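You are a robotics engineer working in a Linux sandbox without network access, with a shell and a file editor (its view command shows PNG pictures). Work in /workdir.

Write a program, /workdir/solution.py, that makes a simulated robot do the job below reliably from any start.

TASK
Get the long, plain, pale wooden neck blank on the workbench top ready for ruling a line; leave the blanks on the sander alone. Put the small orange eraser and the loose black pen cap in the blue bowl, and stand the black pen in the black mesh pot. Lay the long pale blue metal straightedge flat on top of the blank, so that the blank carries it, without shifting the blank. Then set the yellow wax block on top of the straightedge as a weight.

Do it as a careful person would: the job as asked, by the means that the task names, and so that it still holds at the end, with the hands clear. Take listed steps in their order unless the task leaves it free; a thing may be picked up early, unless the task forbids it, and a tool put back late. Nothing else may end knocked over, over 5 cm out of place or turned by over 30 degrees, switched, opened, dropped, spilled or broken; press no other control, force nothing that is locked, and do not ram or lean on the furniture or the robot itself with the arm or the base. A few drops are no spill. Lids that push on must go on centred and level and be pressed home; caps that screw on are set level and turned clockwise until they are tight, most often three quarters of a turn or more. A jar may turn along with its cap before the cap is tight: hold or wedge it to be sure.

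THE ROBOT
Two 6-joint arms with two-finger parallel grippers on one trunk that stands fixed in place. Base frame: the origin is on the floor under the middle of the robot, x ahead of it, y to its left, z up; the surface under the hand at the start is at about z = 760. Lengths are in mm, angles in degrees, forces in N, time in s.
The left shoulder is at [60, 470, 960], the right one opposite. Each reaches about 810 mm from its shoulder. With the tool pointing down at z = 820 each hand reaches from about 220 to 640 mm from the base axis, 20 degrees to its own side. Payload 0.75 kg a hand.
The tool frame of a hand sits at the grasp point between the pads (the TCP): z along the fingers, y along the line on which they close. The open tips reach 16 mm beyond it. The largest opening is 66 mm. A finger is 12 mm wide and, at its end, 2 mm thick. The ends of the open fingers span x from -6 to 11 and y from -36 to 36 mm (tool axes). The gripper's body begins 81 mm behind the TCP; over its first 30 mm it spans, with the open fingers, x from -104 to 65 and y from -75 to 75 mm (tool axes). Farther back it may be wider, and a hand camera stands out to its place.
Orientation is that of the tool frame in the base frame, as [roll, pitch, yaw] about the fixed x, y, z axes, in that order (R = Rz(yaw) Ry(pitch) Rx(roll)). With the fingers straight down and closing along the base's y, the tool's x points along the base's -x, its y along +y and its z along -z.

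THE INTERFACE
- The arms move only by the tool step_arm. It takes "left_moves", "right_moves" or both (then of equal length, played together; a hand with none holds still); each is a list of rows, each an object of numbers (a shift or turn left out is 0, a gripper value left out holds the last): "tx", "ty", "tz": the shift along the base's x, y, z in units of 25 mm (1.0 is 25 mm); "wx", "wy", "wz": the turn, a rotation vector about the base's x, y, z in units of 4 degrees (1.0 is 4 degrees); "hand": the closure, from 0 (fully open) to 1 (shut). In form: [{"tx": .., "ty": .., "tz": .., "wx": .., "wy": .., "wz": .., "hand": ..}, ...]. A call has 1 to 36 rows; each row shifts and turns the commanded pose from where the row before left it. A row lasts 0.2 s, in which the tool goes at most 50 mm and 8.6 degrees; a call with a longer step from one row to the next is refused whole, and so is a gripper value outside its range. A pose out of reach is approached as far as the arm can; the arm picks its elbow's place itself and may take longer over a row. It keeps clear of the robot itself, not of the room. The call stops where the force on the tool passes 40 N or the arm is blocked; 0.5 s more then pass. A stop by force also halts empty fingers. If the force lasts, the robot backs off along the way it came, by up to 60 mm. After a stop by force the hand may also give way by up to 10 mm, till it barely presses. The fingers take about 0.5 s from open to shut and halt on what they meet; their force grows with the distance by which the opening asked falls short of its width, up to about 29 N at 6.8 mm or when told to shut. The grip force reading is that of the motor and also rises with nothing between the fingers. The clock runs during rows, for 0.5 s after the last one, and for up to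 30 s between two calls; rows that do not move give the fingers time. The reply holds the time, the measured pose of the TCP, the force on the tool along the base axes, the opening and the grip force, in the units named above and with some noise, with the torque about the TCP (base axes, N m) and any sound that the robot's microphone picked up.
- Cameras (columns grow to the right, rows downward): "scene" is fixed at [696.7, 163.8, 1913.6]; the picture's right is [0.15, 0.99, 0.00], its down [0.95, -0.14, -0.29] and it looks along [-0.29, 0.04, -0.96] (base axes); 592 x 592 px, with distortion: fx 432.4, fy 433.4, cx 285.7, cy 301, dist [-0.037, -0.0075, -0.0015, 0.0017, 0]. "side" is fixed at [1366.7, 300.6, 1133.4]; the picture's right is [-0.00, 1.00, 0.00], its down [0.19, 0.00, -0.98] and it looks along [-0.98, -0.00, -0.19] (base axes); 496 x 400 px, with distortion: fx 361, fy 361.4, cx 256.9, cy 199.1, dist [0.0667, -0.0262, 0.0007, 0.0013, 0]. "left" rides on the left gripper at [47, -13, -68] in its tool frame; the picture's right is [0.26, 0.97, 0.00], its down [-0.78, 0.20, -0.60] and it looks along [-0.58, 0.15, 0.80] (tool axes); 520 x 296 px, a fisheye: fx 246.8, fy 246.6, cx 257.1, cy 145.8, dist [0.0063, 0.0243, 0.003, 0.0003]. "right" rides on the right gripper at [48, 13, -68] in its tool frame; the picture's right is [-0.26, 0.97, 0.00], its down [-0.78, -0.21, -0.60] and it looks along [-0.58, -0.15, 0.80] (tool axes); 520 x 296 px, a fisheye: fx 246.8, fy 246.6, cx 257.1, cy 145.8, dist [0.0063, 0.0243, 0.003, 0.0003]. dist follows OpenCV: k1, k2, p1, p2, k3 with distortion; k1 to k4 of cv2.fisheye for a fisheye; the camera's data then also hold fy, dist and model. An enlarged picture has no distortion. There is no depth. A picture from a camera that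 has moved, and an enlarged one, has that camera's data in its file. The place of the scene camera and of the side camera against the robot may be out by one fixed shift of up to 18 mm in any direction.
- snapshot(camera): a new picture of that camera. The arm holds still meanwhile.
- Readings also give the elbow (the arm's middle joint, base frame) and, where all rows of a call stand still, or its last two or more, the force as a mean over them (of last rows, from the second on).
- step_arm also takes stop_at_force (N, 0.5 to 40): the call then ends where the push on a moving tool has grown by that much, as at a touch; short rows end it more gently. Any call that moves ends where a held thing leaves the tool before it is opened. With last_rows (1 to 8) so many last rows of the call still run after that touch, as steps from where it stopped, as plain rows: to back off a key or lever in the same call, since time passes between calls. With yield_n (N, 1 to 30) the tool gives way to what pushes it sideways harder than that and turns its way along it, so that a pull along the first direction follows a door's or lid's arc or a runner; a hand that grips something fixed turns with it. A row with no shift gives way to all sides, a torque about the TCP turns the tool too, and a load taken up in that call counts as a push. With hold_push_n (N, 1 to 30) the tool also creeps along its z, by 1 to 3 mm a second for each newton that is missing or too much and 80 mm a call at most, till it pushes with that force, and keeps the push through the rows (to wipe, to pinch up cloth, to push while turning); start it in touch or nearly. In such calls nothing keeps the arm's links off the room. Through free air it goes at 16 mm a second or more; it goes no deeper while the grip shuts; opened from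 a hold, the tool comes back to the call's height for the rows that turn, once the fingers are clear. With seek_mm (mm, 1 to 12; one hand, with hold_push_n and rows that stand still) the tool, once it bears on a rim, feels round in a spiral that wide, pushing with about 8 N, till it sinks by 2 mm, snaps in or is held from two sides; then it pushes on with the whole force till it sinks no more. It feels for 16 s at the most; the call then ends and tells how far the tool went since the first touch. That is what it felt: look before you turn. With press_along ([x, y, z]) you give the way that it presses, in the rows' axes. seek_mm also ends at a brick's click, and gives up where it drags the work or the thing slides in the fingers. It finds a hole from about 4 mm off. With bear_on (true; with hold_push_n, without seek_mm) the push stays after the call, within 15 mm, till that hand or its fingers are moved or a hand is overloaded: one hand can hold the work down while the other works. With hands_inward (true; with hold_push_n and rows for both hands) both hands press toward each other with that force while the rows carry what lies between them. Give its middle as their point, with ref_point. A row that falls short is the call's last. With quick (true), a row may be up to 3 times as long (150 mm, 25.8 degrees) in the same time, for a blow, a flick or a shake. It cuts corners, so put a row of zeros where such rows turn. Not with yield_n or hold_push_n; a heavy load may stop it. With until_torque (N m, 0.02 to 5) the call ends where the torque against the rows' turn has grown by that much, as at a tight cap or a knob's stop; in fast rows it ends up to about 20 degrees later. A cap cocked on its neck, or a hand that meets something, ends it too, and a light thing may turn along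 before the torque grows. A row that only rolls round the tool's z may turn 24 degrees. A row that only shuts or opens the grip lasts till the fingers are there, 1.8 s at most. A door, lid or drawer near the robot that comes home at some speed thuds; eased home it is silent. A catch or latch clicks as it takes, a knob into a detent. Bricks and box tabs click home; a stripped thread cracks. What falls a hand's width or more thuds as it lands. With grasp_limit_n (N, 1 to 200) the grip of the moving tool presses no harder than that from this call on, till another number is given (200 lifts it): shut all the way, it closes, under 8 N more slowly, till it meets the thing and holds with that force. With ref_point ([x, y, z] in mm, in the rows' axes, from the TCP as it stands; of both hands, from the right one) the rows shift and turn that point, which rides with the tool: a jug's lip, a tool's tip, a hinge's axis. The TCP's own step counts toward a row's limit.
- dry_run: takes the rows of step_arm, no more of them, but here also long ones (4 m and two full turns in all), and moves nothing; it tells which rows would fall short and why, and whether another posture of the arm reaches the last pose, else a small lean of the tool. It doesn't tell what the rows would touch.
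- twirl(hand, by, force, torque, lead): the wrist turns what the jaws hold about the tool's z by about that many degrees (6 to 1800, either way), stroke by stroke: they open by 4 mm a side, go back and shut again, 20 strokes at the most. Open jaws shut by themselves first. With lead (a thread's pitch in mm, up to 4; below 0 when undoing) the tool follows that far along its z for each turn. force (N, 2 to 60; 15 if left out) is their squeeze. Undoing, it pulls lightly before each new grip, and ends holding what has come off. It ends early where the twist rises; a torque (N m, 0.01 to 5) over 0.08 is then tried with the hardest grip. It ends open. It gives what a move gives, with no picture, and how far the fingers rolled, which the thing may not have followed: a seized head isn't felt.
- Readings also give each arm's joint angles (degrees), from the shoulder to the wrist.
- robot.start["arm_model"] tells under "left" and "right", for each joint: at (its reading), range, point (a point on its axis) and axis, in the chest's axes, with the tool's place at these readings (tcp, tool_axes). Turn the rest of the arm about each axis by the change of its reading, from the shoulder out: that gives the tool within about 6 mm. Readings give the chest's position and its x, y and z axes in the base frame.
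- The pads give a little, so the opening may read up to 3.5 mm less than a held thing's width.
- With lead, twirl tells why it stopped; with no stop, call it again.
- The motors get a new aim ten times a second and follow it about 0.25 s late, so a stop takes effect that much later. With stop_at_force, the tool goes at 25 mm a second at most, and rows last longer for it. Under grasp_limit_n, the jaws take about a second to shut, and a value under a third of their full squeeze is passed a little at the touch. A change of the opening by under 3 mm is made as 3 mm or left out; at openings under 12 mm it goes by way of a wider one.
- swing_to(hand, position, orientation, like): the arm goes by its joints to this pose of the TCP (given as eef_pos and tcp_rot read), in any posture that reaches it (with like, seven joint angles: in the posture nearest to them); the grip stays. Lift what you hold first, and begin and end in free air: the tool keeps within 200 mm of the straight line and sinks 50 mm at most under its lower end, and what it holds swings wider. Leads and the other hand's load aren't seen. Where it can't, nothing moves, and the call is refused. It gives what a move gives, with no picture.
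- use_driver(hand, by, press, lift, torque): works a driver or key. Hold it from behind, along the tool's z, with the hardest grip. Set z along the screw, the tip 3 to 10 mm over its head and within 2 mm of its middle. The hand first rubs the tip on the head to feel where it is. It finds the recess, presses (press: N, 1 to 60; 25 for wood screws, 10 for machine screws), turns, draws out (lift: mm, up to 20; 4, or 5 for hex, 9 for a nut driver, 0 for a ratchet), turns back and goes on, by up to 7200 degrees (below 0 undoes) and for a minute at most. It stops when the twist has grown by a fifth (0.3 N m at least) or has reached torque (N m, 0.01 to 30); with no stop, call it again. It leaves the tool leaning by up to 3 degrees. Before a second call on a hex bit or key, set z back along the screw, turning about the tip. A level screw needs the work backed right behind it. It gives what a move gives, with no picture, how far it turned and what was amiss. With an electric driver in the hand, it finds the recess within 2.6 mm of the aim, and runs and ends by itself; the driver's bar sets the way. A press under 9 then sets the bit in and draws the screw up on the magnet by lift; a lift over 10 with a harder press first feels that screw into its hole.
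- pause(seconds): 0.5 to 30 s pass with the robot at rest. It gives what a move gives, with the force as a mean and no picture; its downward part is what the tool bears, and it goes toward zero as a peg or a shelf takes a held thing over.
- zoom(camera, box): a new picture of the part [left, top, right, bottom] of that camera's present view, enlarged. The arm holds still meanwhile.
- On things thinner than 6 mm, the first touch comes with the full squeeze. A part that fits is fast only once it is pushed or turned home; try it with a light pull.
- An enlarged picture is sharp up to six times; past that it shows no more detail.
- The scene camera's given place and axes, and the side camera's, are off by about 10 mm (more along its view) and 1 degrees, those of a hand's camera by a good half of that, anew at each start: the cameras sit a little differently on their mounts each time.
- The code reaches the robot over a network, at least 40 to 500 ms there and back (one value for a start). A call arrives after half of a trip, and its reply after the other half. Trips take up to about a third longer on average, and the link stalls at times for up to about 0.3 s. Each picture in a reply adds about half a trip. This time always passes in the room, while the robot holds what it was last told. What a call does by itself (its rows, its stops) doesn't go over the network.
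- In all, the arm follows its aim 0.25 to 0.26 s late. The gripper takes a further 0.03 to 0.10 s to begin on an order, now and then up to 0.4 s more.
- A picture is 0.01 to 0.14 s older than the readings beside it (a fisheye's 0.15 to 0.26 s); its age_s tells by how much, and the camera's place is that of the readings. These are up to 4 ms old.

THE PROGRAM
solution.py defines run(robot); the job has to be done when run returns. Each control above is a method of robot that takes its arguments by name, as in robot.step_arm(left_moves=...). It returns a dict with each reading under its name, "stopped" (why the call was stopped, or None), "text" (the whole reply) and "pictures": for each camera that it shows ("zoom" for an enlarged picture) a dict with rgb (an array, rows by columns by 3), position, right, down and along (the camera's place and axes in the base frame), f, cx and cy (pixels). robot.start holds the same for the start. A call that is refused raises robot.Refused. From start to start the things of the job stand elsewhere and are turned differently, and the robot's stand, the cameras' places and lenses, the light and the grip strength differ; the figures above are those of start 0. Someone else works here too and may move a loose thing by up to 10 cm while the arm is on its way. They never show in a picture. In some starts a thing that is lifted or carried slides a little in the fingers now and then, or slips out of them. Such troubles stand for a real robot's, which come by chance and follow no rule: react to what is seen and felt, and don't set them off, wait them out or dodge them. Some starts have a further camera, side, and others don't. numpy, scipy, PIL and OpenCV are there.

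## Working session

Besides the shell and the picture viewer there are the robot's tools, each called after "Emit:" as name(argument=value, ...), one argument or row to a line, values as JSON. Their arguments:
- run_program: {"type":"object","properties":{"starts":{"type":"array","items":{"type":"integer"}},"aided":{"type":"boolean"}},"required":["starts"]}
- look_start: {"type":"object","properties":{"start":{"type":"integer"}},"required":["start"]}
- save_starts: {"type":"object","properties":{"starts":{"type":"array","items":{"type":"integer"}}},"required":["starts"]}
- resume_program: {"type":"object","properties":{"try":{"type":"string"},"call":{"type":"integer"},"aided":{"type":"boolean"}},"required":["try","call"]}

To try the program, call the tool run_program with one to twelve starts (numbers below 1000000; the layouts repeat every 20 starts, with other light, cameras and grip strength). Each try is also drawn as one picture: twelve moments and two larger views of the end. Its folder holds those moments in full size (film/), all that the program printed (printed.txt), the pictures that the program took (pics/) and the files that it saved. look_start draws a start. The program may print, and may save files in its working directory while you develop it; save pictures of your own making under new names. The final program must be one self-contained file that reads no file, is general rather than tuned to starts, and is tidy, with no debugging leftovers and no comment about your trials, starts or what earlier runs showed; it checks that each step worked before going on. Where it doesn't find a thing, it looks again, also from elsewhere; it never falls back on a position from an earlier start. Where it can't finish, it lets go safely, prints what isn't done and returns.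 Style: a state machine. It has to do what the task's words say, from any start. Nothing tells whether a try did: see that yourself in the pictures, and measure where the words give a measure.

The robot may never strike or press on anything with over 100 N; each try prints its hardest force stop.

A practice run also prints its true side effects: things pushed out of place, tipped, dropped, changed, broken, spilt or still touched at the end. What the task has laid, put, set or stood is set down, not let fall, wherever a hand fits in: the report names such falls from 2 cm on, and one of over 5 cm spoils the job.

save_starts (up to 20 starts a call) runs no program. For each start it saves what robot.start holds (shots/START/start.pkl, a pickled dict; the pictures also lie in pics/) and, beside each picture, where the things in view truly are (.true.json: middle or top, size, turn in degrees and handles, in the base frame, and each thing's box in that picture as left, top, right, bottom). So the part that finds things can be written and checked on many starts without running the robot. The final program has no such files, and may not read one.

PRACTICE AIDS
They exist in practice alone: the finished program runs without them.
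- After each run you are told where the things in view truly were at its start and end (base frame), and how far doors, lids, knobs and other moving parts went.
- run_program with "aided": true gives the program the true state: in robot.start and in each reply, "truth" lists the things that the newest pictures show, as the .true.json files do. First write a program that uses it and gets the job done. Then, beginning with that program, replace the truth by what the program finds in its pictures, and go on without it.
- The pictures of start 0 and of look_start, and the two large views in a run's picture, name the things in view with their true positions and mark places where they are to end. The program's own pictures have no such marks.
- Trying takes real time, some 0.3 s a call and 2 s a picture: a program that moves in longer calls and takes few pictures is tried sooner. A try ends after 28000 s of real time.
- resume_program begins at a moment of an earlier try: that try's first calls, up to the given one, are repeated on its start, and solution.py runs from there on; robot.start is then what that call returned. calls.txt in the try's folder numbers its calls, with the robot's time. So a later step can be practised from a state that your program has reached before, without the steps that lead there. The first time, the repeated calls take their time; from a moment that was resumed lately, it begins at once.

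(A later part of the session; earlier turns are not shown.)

```bash
cd /workdir; cat src/p5_world.py src/p6_plan.py src/p7_arm.py
```

```text
# ---------------------------------------------------------------------------------- the workplace

BOWL_FLOOR, BOWL_RIM = BENCH + 3, BENCH + 50
POT_FLOOR, POT_RIM, POT_RADIUS = BENCH + 4, BENCH + 98, 40.0


class Workplace:
    """The things of the job and where they were last seen."""

    def __init__(self):
        self.blank = Bar('neck blank', 822, (59, 45), -0.5)
        self.straightedge = Bar('straightedge', 1020, (44, 44), 1.0)
        self.eraser = Thing('eraser', block(62, 22, 12) + 12 * X, tinted(45, 15, 0.24, 0.38), 360,
                            hull=block(38, 22.5, 12.5), mark=((31, 0, 12), (1.05, 1.12, 1.12)))
        self.cap = Thing('pen cap', rod((35, 2), (21, 6)), thin_and_black, 180, hull=rod((21, 5), (8, 6)))
        self.pen = Thing('pen', rod((70, 3), (55, 4.5)), thin_and_black, 180)
        self.wax = Thing('wax block', block(70, 45, 22), tinted(84, 12, 0.22, 0.38), 180)
        self.bowl = Thing('bowl', vessel((8, 47), (50, 55)), tinted(-135, 25, 0.2, 0.33), 0)
        self.pot = Thing('pot', vessel((0, POT_RADIUS), (98, POT_RADIUS)), black_mesh, 0, sure=0.72)
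        self.things = [self.bowl, self.pot, self.wax, self.eraser, self.pen, self.cap]
        self.pen_in_pot = False

    def area(self):
        """The corners of the part of the bench that the job takes place on."""
        middle = self.blank.pose[:2, 3]
        return middle - [95, 490], middle + [330, 400]

    def bare_bench(self):
        """Points that mostly show the bare bench."""
        if self.blank.pose is None:
            return plane_grid((450, 0), (700, 700), BENCH, 8)
        return plane_grid(self.blank.pose[:2, 3] + [50, -450], self.area()[1], BENCH, 8)

    @staticmethod
    def apart(points, thing):
        """The level distance of points from a thing's middle."""
        if thing.pose is None:
            return np.full(points.shape[:-1], np.inf)
        return np.linalg.norm(points[..., :2] - thing.position[:2], axis=-1)

    def resting_place(self, thing, eye, point):
        """Where a thing that was seen at this point truly lies: on a bar, in the bowl or on the bench."""
        def at_level(level):
            half = thing.size[2] / 2
            return sighted_at(level + half, point + half * Z, eye) - half * Z

        if thing not in (self.bowl, self.pot):
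            for bar in (self.straightedge, self.blank):
                if bar.inset(at_level(bar.position[2])) > -3 or bar.inset(at_level(BENCH)) > -2:
                    return at_level(bar.position[2])
            if self.apart(at_level(BOWL_FLOOR), self.bowl) < 50:
                return at_level(BOWL_FLOOR)
        return at_level(BENCH)

    def blind_spots(self, points, eye):
        """Which points the eye sees against the dark gap between the bars or behind the bowl's wall."""
        insets = np.array([bar.inset(sighted_at(BAR_TOP, points, eye)) for bar in (self.blank, self.straightedge)])
        in_gap = (insets.max(axis=0) < 1.5) & (insets.sum(axis=0) > -40)
        at_rim = self.apart(sighted_at(BOWL_RIM, points, eye), self.bowl)
        return in_gap | ((self.apart(points, self.bowl) < 50) & (at_rim > 52))

    def find(self, thing, view, radius=None):
        """Look for a thing within `radius` of its last place, or else on the whole bench."""
        low, high = self.area()
        level = BAR_TOP
        if thing in (self.bowl, self.pot):
            low, level = low + [100, 0], BENCH
        else:
            view = replace(view, blind=self.blind_spots)
        if radius is not None:
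            low, high = (np.clip(thing.position[:2] + shift, low, high) for shift in (-radius, radius))
            level = thing.position[2]

        def allowed(points):
            free = ((low <= points[..., :2]) & (points[..., :2] <= high)).all(axis=-1)
            if thing in (self.pen, self.cap) and self.pot.pose is not None:
                free &= self.pot.outside(self.pot.pose, view.eye, points) > 4
            if thing is self.cap and self.pen.pose is not None:
                free &= self.pen.distance(points) > 6
            return free

        guesses = [(guess, level) for guess in thing.candidates(view, low, high, level, allowed)]
        if thing.pose is not None:
            guesses.append(([*thing.position[:2], heading(thing.pose[:, 0])], thing.position[2]))
        fits = []
        for guess, level in guesses:
            quality, pose = thing.fit(view, guess, level)
            rest = self.resting_place(thing, view.eye, pose[:3, 3])
            if abs(rest[2] - level) > 0.5:
                quality, pose = thing.fit(view, [*rest[:2], heading(pose[:, 0])], rest[2])
            expected = np.exp(-(self.apart(pose[:3, 3], thing) / 25)**2)
            fits.append(((quality + 0.15 * expected) * allowed(pose[:3, 3]), pose))
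        quality, pose = max(fits, key=lambda fit: fit[0], default=(0, None))
        self.dbg = fits
        if quality < thing.sure:
            return False
        if thing.period == 180 and thing.pose is not None and pose[:, 0] @ thing.pose[:, 0] < 0:
            pose = pose @ frame(0, rotation(180 * Z))
        thing.pose = pose
        return True

    def sees_pen_in_pot(self, view):
        """Look for a thick black line that rises out of the pot and over its rim."""
        middle = self.pot.position[:2]
        rim, foot = np.array([(np.r_[middle + top, POT_RIM], np.r_[middle + bottom, POT_FLOOR])
                              for top in circle(POT_RADIUS - 7, 90)
                              for bottom in (*circle(POT_RADIUS - 8, 16), *circle(16, 8))
                              if top @ bottom <= 0]).swapaxes(0, 1)
        along = unit(rim - foot)[:, None]
        axis = foot[:, None] + np.linspace(80, 126, 16)[:, None] * along
        across = unit(np.cross(along, axis - view.eye))
        samples = [view.sample(axis + offset * across) for offset in (-8, -1.5, 0, 1.5, 8)]
        left, *core, right = (colours.max(axis=-1) for colours, _ in samples)
        core = np.max(core, axis=0)
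        line = ramp(core / np.minimum(left, right), 0.8, 0.5) * ramp(core, 0.65, 0.45)
        score = (line * np.all([seen for _, seen in samples], axis=0)).mean(axis=1).max()
        self.dbg = score
        return score > 0.5

    def find_bars(self, view, stretch=False):
        """Find the straightedge, on the blank or beside it, and the blank unless it is covered."""
        if not self.straightedge.locate(view, self.blank, stretch):
            return False
        return self.blank_covered or self.blank.locate(view, stretch=stretch)

    @property
    def blank_covered(self):
        return self.straightedge.pose is not None and self.straightedge.position[2] > BAR_TOP + 10

    def room(self, points, moved, hollow=False):
        """The distance of each point from the nearest obstacle other than `moved`."""
        height = points[:, 2]
        bowl, pot = (np.c_[self.apart(points, thing), height] for thing in (self.bowl, self.pot))
        distances = [height - BENCH, points[:, 1] - self.area()[0][1],
                     line_distance(bowl, (46, BENCH), (54, BOWL_RIM - 1)) - 3]
        if hollow:
            distances.append(line_distance(pot, (POT_RADIUS - 2, BENCH), (POT_RADIUS - 2, POT_RIM)) - 12)
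        else:
            grown = np.array([POT_RADIUS + 4, POT_RIM + 2]) + self.pen_in_pot * np.array([25, 42])
            distances.append(box_distance(pot, -grown, grown))
        for thing in (self.blank, self.straightedge, self.wax, self.eraser, self.pen, self.cap):
            if thing is not moved and thing.pose is not None:
                distances.append(thing.distance(points))
        return np.min(distances, axis=0)


# ---------------------------------------------------------------------------------- planning

DOWN = np.diag([-1.0, 1.0, -1.0])   # fingers straight down, closing along y
HOVER = 65.0                        # height above a grasp or set-down from which the hand looks


@dataclass
class Handling:
    """How a thing is taken between the fingers."""
    width: float
    opening: float              # of the fingers on the way down
    letting_go: float           # opening that frees it
    tip_height: float           # of the fingertips above what the thing rests on
    force: float
    places: tuple = (0,)        # where along the thing the fingers may go
    leans: tuple = (0, 10, 20, 30)      # of the hand about the line on which the fingers close
    rolls: tuple = (0, 10)              # of the hand about the thing's length
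    touch: float = 0.0                  # how much deeper the fingertips feel for what it rests on
    lift: float = HOVER
    pace: float = 20.0                  # mm a row while it is carried


@dataclass
class Grasp:
    handling: Handling
    place: float
    flip: float
    lean: float
    roll: float

    def tool(self, roll):
        """The tool's pose in the thing's frame."""
        axes = rotation(roll * X) @ rotation(self.lean * Y) @ rotation(self.flip * Z) @ DOWN
        dip = abs(axes[2, 0]) * TIP_WIDTH / 2 + abs(axes[2, 1]) * self.handling.opening / 2
        return frame([self.place, 0, self.handling.tip_height + dip] - axes @ TIP, axes)

    @property
    def approach(self):
        return self.tool(self.roll)

    @property
    def lookout(self):
        """The pose before the approach, from which the hand camera has the thing in view."""
        return self.approach @ frame([8, 0, -HOVER])

    @property
    def holding(self):
        """The pads square the thing up as they close, which takes the roll out."""
        return self.tool(0)


@dataclass
class Site:
    """Where a thing is to be set down, and how much play it has there."""
    middle: np.ndarray          # of the floor that it is to rest on
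    yaws: tuple
    play: tuple                 # first search steps for along, aside, yaw, tilt, roll and height
    aside: float = 0.0          # wanted offset from the middle, across the thing
    upright: bool = False
    hover: float = HOVER
    early: float = 15.0         # how far above the floor it may come to rest


class Planner:
    """Picks hand poses that the arm reaches easily and that keep clear of everything else."""

    def __init__(self, kinematics, workplace):
        self.kinematics = kinematics
        self.workplace = workplace

    def strain(self, tool):
        """Grows near full stretch, near a joint's stop and near a straight wrist."""
        joints = self.kinematics.inverse(tool)
        low, high = self.kinematics.limits.T
        stretch = np.linalg.norm(self.kinematics.to_wrist(tool))
        excess = np.r_[(stretch - 545) / 8, (stretch - 580) / 1.5, (28 - joints[4]) / 4,
                       (20 - np.minimum(joints - low, high - joints)) / 2]
        return (np.maximum(excess, 0)**2).sum() + (joints[5] / 150)**2

    def crowding(self, tool, gap, moved):
        """Grows as the hand nears an obstacle; parts far from the fingertips need more room."""
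        points = hand_points(gap)
        wanted = 0.13 * (TIP[2] - points[:, 2])
        return max((wanted - self.workplace.room(carry(tool, points), moved)).max(), 0)**2

    def set_down(self, thing, grasp, holding, site):
        """The cost and the tool pose of the best way to set the held thing down."""
        middle = (thing.body.min(axis=0) + thing.body.max(axis=0)) / 2
        stance = rotation(-90 * np.sign(grasp.place) * Y) if site.upright else np.eye(3)

        def resting(values):
            along, aside, yaw, tilt, roll, height = values
            axes = rotation(yaw * Z) @ rotation(tilt * Y) @ rotation(roll * X) @ stance
            depth = -((thing.body - middle) @ axes[2]).min()
            centre = site.middle + rotation(yaw * Z) @ [along, aside, depth + abs(height)]
            return frame(centre - axes @ middle, axes)

        def cost(values):
            along, aside, _, tilt, roll, height = values
            pose = resting(values)
            tool = pose @ holding
            squeeze = min(self.workplace.room(carry(pose, thing.body) + Z, thing, hollow=True).min() - 1, 0)
            wishes = np.array([along / 8, (abs(aside) - site.aside) / 5, tilt / 8, roll / 10, height / 3])
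            return (wishes @ wishes + squeeze**2 + self.crowding(tool, grasp.handling.letting_go, thing)
                    + max(self.strain(tool), self.strain(raised(tool, site.hover))))

        starts = [[0, aside, yaw, 0, 0, 0] for yaw in site.yaws for aside in {site.aside, -site.aside}]
        rough = [climb(lambda values: -cost(values), start, 2 * np.array(site.play) * [0, 0, 0, 1, 1, 0], 1)
                 for start in starts]
        best, score = max((climb(lambda values: -cost(values), start, site.play, 3)
                           for start, _ in sorted(rough, key=lambda found: -found[1])[:3]),
                          key=lambda found: found[1])
        return -score, resting(best) @ holding

    def grasp(self, thing, handling, site):
        """The grasp that costs least, counting the set-down that it leads to."""
        options = []
        for place, flip, lean, roll in product(handling.places, (0, 180), *(
                {sign * angle for angle in angles for sign in (-1, 1)}
                for angles in (handling.leans, handling.rolls))):
            grasp = Grasp(handling, place, flip, lean, roll)
            tool = thing.pose @ grasp.approach
            cost = (max(self.strain(tool), self.strain(raised(tool, HOVER))) + (lean / 20)**2 + (roll / 6)**2
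                    + self.crowding(tool, handling.opening, thing))
            options.append((cost, grasp))
        best, tried = (150, None), set()
        for cost, grasp in sorted(options, key=lambda option: option[0]):
            if cost < best[0] and (grasp.place, grasp.flip, grasp.lean) not in tried and len(tried) < 10:
                tried.add((grasp.place, grasp.flip, grasp.lean))
                best = min(best, (cost + self.set_down(thing, grasp, grasp.holding, site)[0], grasp), key=lambda option: option[0])
        self.dbg = best[0]
        if best[1] is None:
            raise Setback(f'the hand cannot take the {thing.name} from where it lies to where it belongs')
        return best[1]

    def arc(self, start, goal, count):
        """Poses from start to goal, as the joints swing evenly and the height changes evenly."""
        first, last = self.kinematics.inverse(start), self.kinematics.inverse(goal)
        poses = []
        for share in np.linspace(0, 1, count):
            poses.append(self.kinematics.forward(first + share * (last - first)))
            poses[-1][2, 3] = start[2, 3] + share * (goal[2, 3] - start[2, 3])
        return poses

    def way(self, start, goal, gap, load, moved):
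        """The lowest clear way from start to goal; `load` are points of the held thing."""
        points = np.vstack([hand_points(gap), load])
        for margin in (14 if len(load) else 22, 6, 0):
            for height in np.arange(min(start[2, 3], goal[2, 3]), max(start[2, 3], goal[2, 3], 1030) + 6, 6):
                poses = self.arc(*(raised(pose, max(height - pose[2, 3], 0)) for pose in (start, goal)), 40)
                if self.workplace.room(np.vstack([carry(pose, points) for pose in poses]), moved).min() > margin:
                    return poses
        return poses


# ---------------------------------------------------------------------------------- moving and looking

REST = {'tx': 0.0}                  # a row in which the arm stands still


def row(change):
    return dict(zip(('tx', 'ty', 'tz', 'wx', 'wy', 'wz'), (change / np.repeat([25, 4], 3)).tolist()))


def rows_between(poses, pace):
    """Rows for step_arm along these poses, easing in and out, `pace` mm a row at the most."""
    steps = np.array([difference(after, before) for before, after in zip(poses, poses[1:])])
    effort = np.maximum(np.linalg.norm(steps[:, :3], axis=1) / pace,
                        np.linalg.norm(steps[:, 3:], axis=1) / min(pace / 3.5, 7)) + 1e-6
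    marks = np.r_[0, np.cumsum(effort)]
    count = int(marks[-1]) + 3
    speeds = np.minimum(np.minimum(np.arange(1, count + 1), np.arange(count, 0, -1)) / 3, 1)
    stations = [poses[0]]
    for mark in np.cumsum(speeds) / speeds.sum() * marks[-1]:
        leg = min(np.searchsorted(marks, mark), len(steps)) - 1
        stations.append(displaced(poses[leg], steps[leg] * (mark - marks[leg]) / effort[leg]))
    return [row(difference(after, before)) for before, after in zip(stations, stations[1:])]


class Arm:
    """The left arm, moved in true poses: each move starts from what the joints read."""

    def __init__(self, robot):
        self.robot = robot
        self.kinematics = Kinematics(robot.start)
        self.read(robot.start)
        mount = np.linalg.inv(self.reading) @ Camera(robot.start['pictures']['left']).given
        self.calibration = Calibration(self.kinematics, mount)
        self.load = np.zeros((0, 3))    # points of the held thing, in the tool frame
        self.held_gap, self.pace = 0.0, 32.0
        self.play = np.zeros(6)         # how far each joint trails its command, by friction

    def read(self, reply):
        self.reading = frame(reply['left_eef_pos'],
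                             Rotation.from_euler('xyz', reply['left_tcp_rot'], degrees=True).as_matrix())
        self.joints = np.array(reply['left_joint angles'], float)[Kinematics.USED]
        self.gap = reply['left_finger_gap']
        self.force = np.array(reply['left_force'], float)

    @property
    def pose(self):
        return self.calibration.true_tool(self.reading, self.joints)

    @property
    def give(self):
        """How many mm the soft joints yield to a newton that pushes the tool up."""
        return 0.1 + (np.linalg.norm(self.pose[:2, 3] - self.kinematics.shoulder[:2]) / 490)**2

    @property
    def holds_something(self):
        return len(self.load) > 0 and self.gap > 0.4 * self.held_gap

    def send(self, rows, **options):
        for first in range(0, len(rows), 36):
            try:
                reply = self.robot.step_arm(left_moves=rows[first:first + 36], **options)
            except self.robot.Refused as refusal:
                raise Setback(f'a move was refused: {refusal}') from None
            self.read(reply)
            if reply['stopped']:
                raise Setback(f'a move was stopped: {reply["stopped"]}')
            if len(self.load) and not self.holds_something:
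                raise Setback('the held thing has left the fingers')

    def measure_play(self):
        """Rock the joints to and fro: at each reversal they lose twice their play."""
        swing, losses = np.array([2.0, -5.0, 4.0, 2.0, 2.0, 2.0]), []
        for sign in (1, -1, 1, -1, 1):
            before = self.kinematics.inverse(self.reading)
            self.send(rows_between([self.reading, self.kinematics.forward(before + sign * swing)], 12) + [REST])
            losses.append(np.abs(swing) - np.abs(self.kinematics.inverse(self.reading) - before))
        self.play = np.clip(np.mean(losses[1:], axis=0) / 2, 0, 2.5)

    def follow(self, poses, pace=None):
        """Go through these poses. Each joint is led by its play, which is let out again at the end."""
        path = [self.calibration.joints_for(pose) for pose in (self.pose, *poses)]
        lead, commands = np.zeros(6), [path[0]]
        for before, after in zip(path, path[1:]):
            lead = np.clip(lead + (after - before) / 0.2, -1, 1)
            commands += [before + lead * self.play, after + lead * self.play]
        commands = [self.kinematics.forward(joints) for joints in commands]
        let_out = row(difference(self.kinematics.forward(path[-1]), commands[-1]))
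        self.send(rows_between(commands, pace or self.pace) + [REST, REST, let_out])

    def straight_to(self, goal, pace=None):
        start = self.pose
        change = difference(goal, start)
        shares = np.linspace(0, 1, int(np.linalg.norm(change[:3]) / 12) + 2)[1:]
        self.follow([displaced(start, share * change) for share in shares], pace)

    def settle(self, goal, near=3.0, tries=3):
        """Move to a pose, and again while the soft joints leave the tool more than `near` mm off."""
        for _ in range(tries):
            error = difference(goal, self.pose)
            if np.linalg.norm(error[:3]) < near and np.linalg.norm(error[3:]) < near / 3:
                return
            self.straight_to(goal)

    def lower(self, goal, slack, early):
        """Come down by halves, keeping over the goal, and stop on meeting something.

        Within `slack` mm of the goal a light touch counts; up to `early` mm above it is no setback.
        """
        unmade = np.zeros(6)            # what was commanded since the tool last sank freely
        for _ in range(14):
            start = self.pose
            error = difference(goal, start)
            height, push = -error[2], -unmade[2]
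            if height < 0.8 or push > 1.5 + self.give * (3.5 if height < slack else 10):
                break
            drop = max(height, 1.5) if height < 5 else height / 2 + 1
            change = np.r_[error[:2], -drop, error[3:]]
            if height < 2.5 or (height < slack and push > 0):
                change = np.r_[-drop * Z, 0, 0, 0]
            elif np.linalg.norm(error[:2]) > 3 + height / 2:
                change[2] = 0
            self.straight_to(displaced(start, change), pace=min(self.pace, 7 + drop / 3))
            made = difference(self.pose, start)
            unmade = np.zeros(6) if made[2] < 0.6 * change[2] else unmade + change - made
        if push > 2:
            self.send([row(-unmade)])
        if height > early:
            raise Setback(f'the hand met something {height:.0f} mm above where it was going')

    def open(self, gap):
        self.load, self.pace = np.zeros((0, 3)), 32.0
        self.send([{'hand': 1 - gap / OPEN}, REST])

    def shut(self, force):
        self.send([{'hand': 1.0}] + [REST] * 4, grasp_limit_n=force)

    def hold(self, load, pace):
        self.load, self.held_gap, self.pace = load, self.gap, pace

    def wait(self):
        self.read(self.robot.pause(seconds=0.6))

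    def hand_camera(self):
        self.wait()
        return Camera(self.robot.snapshot(camera='left')['pictures']['left'])

    def match(self, camera, joints):
        """Mask the fingers and their load in a hand picture and give it its true pose."""
        camera.pose = self.calibration.mount(self.calibration.values)
        for side in (-1, 1):
            camera.hide(finger_points(self.gap, side), 4)
        if len(self.load):
            camera.hide(self.load, 10)
        return self.calibration.place(camera, joints)

    def mask(self, camera, tool):
        """Give a scene picture its true pose and mark what the arm covers with its tool at this pose."""
        camera.pose = self.calibration.scene_pose(camera)
        elbow, wrist, _ = self.kinematics.links(self.kinematics.inverse(tool))
        ball = 45 * np.vstack([np.eye(3), -np.eye(3)])
        parts = [carry(tool, points) for points in
                 (finger_points(self.gap, -1), finger_points(self.gap, 1), HAND_BODY)]
        parts += [np.vstack([one + ball, other + ball]) for one, other in
                  ((self.kinematics.shoulder, elbow), (elbow, wrist), (wrist, carry(tool, -120 * Z)))]
        for points in parts:
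            camera.hide(points, int(camera.focal[0] / 200))
        return camera

    def leaves_in_sight(self, tool, points):
        """The share of the points that the scene camera would see with the tool at this pose."""
        return self.mask(Camera(self.robot.start['pictures']['scene']), tool).sample(points[None])[1].mean()

    def scene_cameras(self, spots):
        """The scene camera's whole picture and an enlargement round each spot."""
        whole = Camera(self.robot.snapshot(camera='scene')['pictures']['scene'])
        return [self.mask(camera, self.pose) for camera in (whole, *(self.enlarge(whole, spot) for spot in spots))]

    def enlarge(self, whole, spot):
        half = 260 * whole.focal[0] / np.linalg.norm(spot - whole.pose[:3, 3])
        middle = np.clip(whole.project(spot), half, np.array(whole.rgb.shape[1::-1]) - half)
        box = np.r_[middle - half, middle + half].astype(int).tolist()
        return Camera(self.robot.zoom(camera='scene', box=box)['pictures']['zoom'])
```

```bash
cd /workdir; cat dev/tail.py dev/tr.sh dev/ed.py
```

```text
# ---- development logging
import pickle, traceback, time
exec(_DROPS)
class _Proxy:
    def __init__(s, robot):
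        s.r=robot; s.start=robot.start; s.Refused=robot.Refused; s.log=[('start',{},robot.start,None)]; s.job=None; s.out=open('trace.txt','w'); s.truth={}; s.n=0; s.t=0; s.state=''; s.drop=DROPS(robot.start)
    def say(s,*a): print(*a,file=s.out); s.out.flush()
    def held(s,r,T):
        j=s.job
        if not len(j.arm.load): return ''
        t=next((t for t in r.get('truth') or [] if t['name']==_N[j.step.thing.name]),None)
        return f"held {np.round((np.array(t['centre'])-T[:3,3])@T[:3,:3])} tilt {t['tilt']} z{t['foot_top_z']}" if t else ''
    def __getattr__(s,name):
        def call(**kw):
            if name=='step_arm' and s.drop and 'left_moves' in kw and len(s.job.arm.load) and s.job.step.thing.name==s.drop[0] and s.state==s.drop[1] and len(kw['left_moves'])>s.drop[3]:
                rows=kw['left_moves']; k=max(1,int(round(s.drop[2]*(len(rows)-3)))); s.say('## drop',s.drop,k,len(rows)); s.drop=None
                call(left_moves=rows[:k]+[{'tx':0}]*2); call(left_moves=[{'hand':0.0},{'tx':0}]); r=dict(call(left_moves=[{'hand':1.0},{'tx':0}])); r['stopped']='test drop'; return r
            r=getattr(s.r,name)(**kw); s.n+=1
            for t in r.get('truth') or []: s.truth[t['name']]=t
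            j=s.job; C=j.arm.calibration
            s.log.append((name,kw,r,dict(values=C.values.copy(),local=C.local.copy(),load=j.arm.load.copy(),holding=j.holding,poses={t.name:t.pose for t in j.workplace.things+[j.workplace.blank,j.workplace.straightedge]})))
            if 'left_eef_pos' in r and name=='step_arm':
                s.t=r['time']; rows=kw.get('left_moves',[]); d=np.array([[q.get(k,0) for k in('tx','ty','tz')] for q in rows]).reshape(-1,3).sum(0)*25
                T=C.true_tool(frame(r['left_eef_pos'],Rotation.from_euler('xyz',r['left_tcp_rot'],degrees=True).as_matrix()),np.array(r['left_joint angles'])[Kinematics.USED])
                s.say(f'  {s.n} t{s.t:.0f} {len(rows)}r d',np.round(d,1),'tip',np.round(carry(T,TIP),1),'F',np.round(r['left_force']),'gap',r['left_finger_gap'],r['stopped'] or '',s.held(r,T))
            return r
        return call
_N={'eraser':'eraser','pen cap':'pen cap','pen':'ballpoint pen','wax block':'wax block','bowl':'parts bowl','pot':'pen pot','straightedge':'straightedge','neck blank':'long neck blank'}
def run(robot):
    np.set_printoptions(precision=2,suppress=True,linewidth=200)
    P=_Proxy(robot)
    import builtins; globals()['print']=lambda *a,**k:(builtins.print(*a,**k),None if k else P.say('!!',*a))
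    def tr(name):
        t=P.truth.get(_N[name]); return f"true {t['centre']} yaw {t['yaw']} tilt {t['tilt']} z{t['foot_top_z']}" if t else ''
    def wrap(cls,name,show):
        f=getattr(cls,name); f=getattr(f,'orig',f)
        def g(self,*a,**k):
            r=f(self,*a,**k); P.say(show(self,r,*a,**k)); return r
        g.orig=f; setattr(cls,name,g)
    pz=lambda t: f'{np.round(t.pose[:3,3],1)} yaw {heading(t.pose[:,0]):.2f}' if t.pose is not None else 'none'
    wrap(Workplace,'find',lambda s,r,t,v,rad=None:f" find {t.name} {'hand' if v.cameras[0].fisheye else 'scene'} {r} q{np.round(sorted([f[0] for f in s.dbg],reverse=True)[:4],2)} {pz(t)} {tr(t.name)}")
    wrap(Bar,'locate',lambda s,r,*a,**k:f" bar {s.name} {r} q{s.quality:.2f} {pz(s)} {tr(s.name)}")
    wrap(Calibration,'place',lambda s,r,*a:f" place {r} {int(s.dbg[0])}/{s.dbg[1]} own {np.round(s.dbg2[-1],2) if r else ''}")
    wrap(Planner,'grasp',lambda s,r,*a:f" grasp {r.place,r.flip,r.lean,r.roll} cost {s.dbg:.0f}")
    wrap(Arm,'lower',lambda s,r,goal,**k:f" lowered err {np.round(difference(s.pose,goal),2)}")
    wrap(Arm,'measure_play',lambda s,r:f" play {s.play}")
    wrap(Workplace,'sees_pen_in_pot',lambda s,r,v:f" pen in pot {s.dbg:.2f} {tr('pen')}")
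    job=Job.__new__(Job); P.job=job; job.__init__(P)
    job.note=lambda st:setattr(P,'state',st.name) or P.say(f'{st.name} {job.step.thing.name if job.step else ""} call {P.n} t{P.t:.0f}')
    try: job.run()
    finally:
        P.say('calib',job.arm.calibration.values); pickle.dump(P.log,open('log.pkl','wb'))
#!/bin/bash
# tr.sh run from to : compact trace between call numbers
awk -v a=$2 -v b=$3 '{ if (match($0,/^  [0-9]+ t/)) n=$1+0; else if (match($0,/call [0-9]+/)) n=substr($0,RSTART+5,RLENGTH-5)+0; if (n>=a && n<=b) print }' /workdir/runs/$1/trace.txt | grep -v '^ place True' | sed -E 's/ +/ /g; s/stopped in row/STOP/; s/; the commanded pose is now the measured one//; s/\. / /g; s/\.\]/]/g; s/\.0([],])/\1/g' | cut -c1-190
def sub(p,a,b):
    p='/workdir/src/'+p; s=open(p).read(); assert s.count(a)==1,(p,a,s.count(a)); open(p,'w').write(s.replace(a,b))
def between(p,a,b,new):
    p='/workdir/src/'+p; s=open(p).read(); assert s.count(a)==1,(p,a,s.count(a)); i=s.index(a); j=s.index(b,i) if b else len(s); open(p,'w').write(s[:i]+new+s[j:])
```

```bash
cd /workdir; for r in 012_start2 012_start4 012_start5; do echo == $r; grep -E '^ bar|^SWING|^!!|## drop|^GRASP st|^SET_DOWN st' runs/$r/trace.txt | sed -E 's/ +/ /g' | cut -c1-170; done
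```

```text
== 012_start2
 bar straightedge True q0.80 [262.2 420.5 782. ] yaw 89.56 true [278.0, 450.0, 771.0] yaw -90.0 tilt 0 z[760.0, 782.0]
 bar neck blank True q0.86 [335.5 376.2 782. ] yaw 89.56 true [350.0, 380.0, 771.0] yaw -90.0 tilt 0 z[760.0, 782.0]
 bar straightedge True q0.84 [277.8 445. 782. ] yaw 89.64 true [278.0, 450.0, 771.0] yaw -90.0 tilt 0 z[760.0, 782.0]
 bar neck blank True q0.89 [349.8 374.5 782. ] yaw 89.68 true [350.0, 380.0, 771.0] yaw -90.0 tilt 0 z[760.0, 782.0]
 bar straightedge True q0.85 [277.5 444. 782. ] yaw 89.60 true [278.0, 450.0, 771.0] yaw -90.0 tilt 0 z[760.0, 782.0]
 bar neck blank True q0.89 [348.8 374. 782. ] yaw 89.68 true [350.0, 380.0, 771.0] yaw -90.0 tilt 0 z[760.0, 782.0]
GRASP straightedge call 135 t270
## drop ('straightedge', 'CARRY', 0.66, 10) 7 14
!! CARRY: a move was stopped: test drop
 bar straightedge True q0.70 [299.4 437.3 782. ] yaw 89.09 true [301.0, 449.0, 781.0] yaw -91.0 tilt 30 z[760.0, 801.0]
 bar neck blank True q0.63 [350.5 374. 782. ] yaw 89.60 true [350.0, 380.0, 771.0] yaw -90.0 tilt 0 z[760.0, 782.0]
 bar straightedge True q0.65 [298.5 435.7 782. ] yaw 89.09 true [301.0, 449.0, 781.0] yaw -91.0 tilt 30 z[760.0, 801.0]
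 bar neck blank True q0.63 [349.8 374. 782. ] yaw 89.60 true [350.0, 380.0, 771.0] yaw -90.0 tilt 0 z[760.0, 782.0]
GRASP straightedge call 159 t320
SWING straightedge call 169 t344
 bar straightedge True q0.82 [291.6 443.7 782. ] yaw 90.85 true [293.0, 449.0, 771.0] yaw -89.0 tilt 0 z[760.0, 782.0]
 bar neck blank True q0.91 [353.8 374.5 782. ] yaw 90.00 true [354.0, 380.0, 771.0] yaw -90.0 tilt 0 z[760.0, 782.0]
 bar straightedge True q0.84 [291. 443. 782.] yaw 90.78 true [293.0, 449.0, 771.0] yaw -89.0 tilt 0 z[760.0, 782.0]
 bar neck blank True q0.89 [353.2 373.7 782. ] yaw 90.08 true [354.0, 380.0, 771.0] yaw -90.0 tilt 0 z[760.0, 782.0]
GRASP straightedge call 187 t381
!! GRASP: a move was stopped: stopped in row 5 (left hand): the force on the tool passed its limit at 40 N (the readings are from after the stop); the commanded pose is n
 bar straightedge True q0.84 [291.5 444. 782. ] yaw 90.85 true [293.0, 449.0, 771.0] yaw -89.0 tilt 0 z[760.0, 782.0]
 bar neck blank True q0.92 [355.5 374.2 782. ] yaw 89.93 true [356.0, 380.0, 771.0] yaw -90.0 tilt 0 z[760.0, 782.0]
 bar straightedge True q0.85 [291. 443. 782.] yaw 90.78 true [293.0, 449.0, 771.0] yaw -89.0 tilt 0 z[760.0, 782.0]
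 bar neck blank True q0.89 [354.7 373.7 782. ] yaw 89.93 true [356.0, 380.0, 771.0] yaw -90.0 tilt 0 z[760.0, 782.0]
GRASP straightedge call 205 t415
SET_DOWN straightedge call 215 t437
 bar straightedge True q0.89 [358.8 443.1 804. ] yaw 90.34 true [359.0, 449.0, 793.0] yaw -89.0 tilt 0 z[782.0, 804.0]
 bar straightedge True q0.89 [358.7 442.9 804. ] yaw 90.34 true [359.0, 449.0, 793.0] yaw -89.0 tilt 0 z[782.0, 804.0]
 bar straightedge True q0.87 [360. 443.4 804. ] yaw 90.45 true [359.0, 449.0, 793.0] yaw -89.0 tilt 0 z[782.0, 804.0]
!! All steps are done.
== 012_start4
 bar straightedge True q0.99 [289.2 488.5 782. ] yaw 89.83 true [278.0, 450.0, 771.0] yaw -90.0 tilt 0 z[760.0, 782.0]
 bar neck blank True q0.86 [361.5 416.5 782. ] yaw 89.79 true [350.0, 380.0, 771.0] yaw -90.0 tilt 0 z[760.0, 782.0]
 bar straightedge True q0.94 [276.9 442. 782. ] yaw 90.05 true [278.0, 450.0, 771.0] yaw -90.0 tilt 0 z[760.0, 782.0]
 bar neck blank True q0.91 [348.5 377. 782. ] yaw 90.04 true [350.0, 380.0, 771.0] yaw -90.0 tilt 0 z[760.0, 782.0]
 bar straightedge True q0.98 [277.8 447.3 782. ] yaw 90.04 true [278.0, 450.0, 771.0] yaw -90.0 tilt 0 z[760.0, 782.0]
 bar neck blank True q0.84 [349.5 377.3 782. ] yaw 90.08 true [350.0, 380.0, 771.0] yaw -90.0 tilt 0 z[760.0, 782.0]
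GRASP straightedge call 139 t283
## drop ('straightedge', 'CARRY', 0.58, 10) 6 14
!! CARRY: a move was stopped: test drop
 bar straightedge True q0.83 [301.5 443.2 782. ] yaw 89.53 true [303.0, 447.0, 781.0] yaw -90.0 tilt 32 z[760.0, 802.0]
 bar neck blank True q0.58 [348.3 377. 782. ] yaw 91.11 true [350.0, 380.0, 771.0] yaw -90.0 tilt 0 z[760.0, 782.0]
 bar straightedge True q0.72 [301.8 443. 782. ] yaw 89.53 true [303.0, 447.0, 781.0] yaw -90.0 tilt 32 z[760.0, 802.0]
 bar neck blank True q0.54 [349.3 377.5 782. ] yaw 91.04 true [350.0, 380.0, 771.0] yaw -90.0 tilt 0 z[760.0, 782.0]
GRASP straightedge call 164 t336
SWING straightedge call 171 t355
 bar straightedge True q0.93 [285.9 451.5 782. ] yaw 91.88 true [287.0, 452.0, 771.0] yaw -88.0 tilt 0 z[760.0, 782.0]
 bar neck blank True q0.92 [351.6 377. 782. ] yaw 90.55 true [353.0, 380.0, 771.0] yaw -90.0 tilt 0 z[760.0, 782.0]
 bar straightedge True q0.97 [286.9 449. 782. ] yaw 91.99 true [287.0, 452.0, 771.0] yaw -88.0 tilt 0 z[760.0, 782.0]
 bar neck blank True q0.87 [352.5 377.3 782. ] yaw 90.63 true [353.0, 380.0, 771.0] yaw -90.0 tilt 0 z[760.0, 782.0]
GRASP straightedge call 189 t393
SET_DOWN straightedge call 198 t413
 bar straightedge True q0.95 [353.8 449.2 804. ] yaw 91.19 true [355.0, 452.0, 793.0] yaw -89.0 tilt 0 z[782.0, 804.0]
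 bar straightedge True q0.95 [353.8 449. 804. ] yaw 91.23 true [355.0, 452.0, 793.0] yaw -89.0 tilt 0 z[782.0, 804.0]
 bar straightedge True q0.88 [352.6 449.7 804. ] yaw 91.19 true [355.0, 452.0, 793.0] yaw -89.0 tilt 0 z[782.0, 804.0]
!! All steps are done.
== 012_start5
 bar straightedge True q0.80 [325. 380. 782.] yaw 89.83 true [328.0, 400.0, 771.0] yaw -90.0 tilt 0 z[760.0, 782.0]
 bar neck blank True q0.91 [397.5 310.5 782. ] yaw 89.83 true [400.0, 330.0, 771.0] yaw -90.0 tilt 0 z[760.0, 782.0]
 bar straightedge True q0.74 [320.3 395. 782. ] yaw 89.83 true [328.0, 400.0, 771.0] yaw -90.0 tilt 0 z[760.0, 782.0]
 bar neck blank True q0.90 [392.5 325. 782. ] yaw 89.86 true [400.0, 330.0, 771.0] yaw -90.0 tilt 0 z[760.0, 782.0]
 bar straightedge True q0.79 [319.5 394.5 782. ] yaw 89.83 true [328.0, 400.0, 771.0] yaw -90.0 tilt 0 z[760.0, 782.0]
 bar neck blank True q0.90 [392.3 324.5 782. ] yaw 89.94 true [401.0, 330.0, 771.0] yaw -90.0 tilt 0 z[760.0, 782.0]
GRASP straightedge call 136 t303
## drop ('straightedge', 'CARRY', 0.42, 10) 5 14
!! CARRY: a move was stopped: test drop
 bar straightedge True q0.63 [345.7 394. 782. ] yaw 89.23 true [355.0, 399.0, 771.0] yaw -91.0 tilt 0 z[760.0, 782.0]
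 bar neck blank True q0.78 [395.5 324.5 782. ] yaw 89.79 true [403.0, 330.0, 771.0] yaw -90.0 tilt 0 z[760.0, 782.0]
 bar straightedge True q0.60 [345.2 392.3 782. ] yaw 89.30 true [355.0, 399.0, 771.0] yaw -91.0 tilt 0 z[760.0, 782.0]
 bar neck blank True q0.76 [394.8 324.5 782. ] yaw 89.83 true [403.0, 330.0, 771.0] yaw -90.0 tilt 0 z[760.0, 782.0]
GRASP straightedge call 161 t357
SWING straightedge call 170 t380
 bar straightedge True q0.69 [323.9 391. 782. ] yaw 91.81 true [332.0, 395.0, 771.0] yaw -88.0 tilt 0 z[760.0, 782.0]
 bar neck blank True q0.92 [395. 324.5 782. ] yaw 89.83 true [403.0, 330.0, 771.0] yaw -90.0 tilt 0 z[760.0, 782.0]
 bar straightedge True q0.70 [323.6 390. 782. ] yaw 91.81 true [332.0, 395.0, 771.0] yaw -88.0 tilt 0 z[760.0, 782.0]
 bar neck blank True q0.91 [394. 324.5 782. ] yaw 89.83 true [403.0, 330.0, 771.0] yaw -90.0 tilt 0 z[760.0, 782.0]
GRASP straightedge call 188 t417
SET_DOWN straightedge call 198 t440
 bar straightedge True q0.86 [393.4 388.5 804. ] yaw 90.20 true [402.0, 395.0, 793.0] yaw -90.0 tilt 0 z[782.0, 804.0]
 bar straightedge True q0.85 [393.4 388.5 804. ] yaw 90.20 true [402.0, 395.0, 793.0] yaw -90.0 tilt 0 z[782.0, 804.0]
 bar straightedge True q0.80 [394.5 389.3 804. ] yaw 90.19 true [402.0, 395.0, 793.0] yaw -90.0 tilt 0 z[782.0, 804.0]
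!! All steps are done.
```

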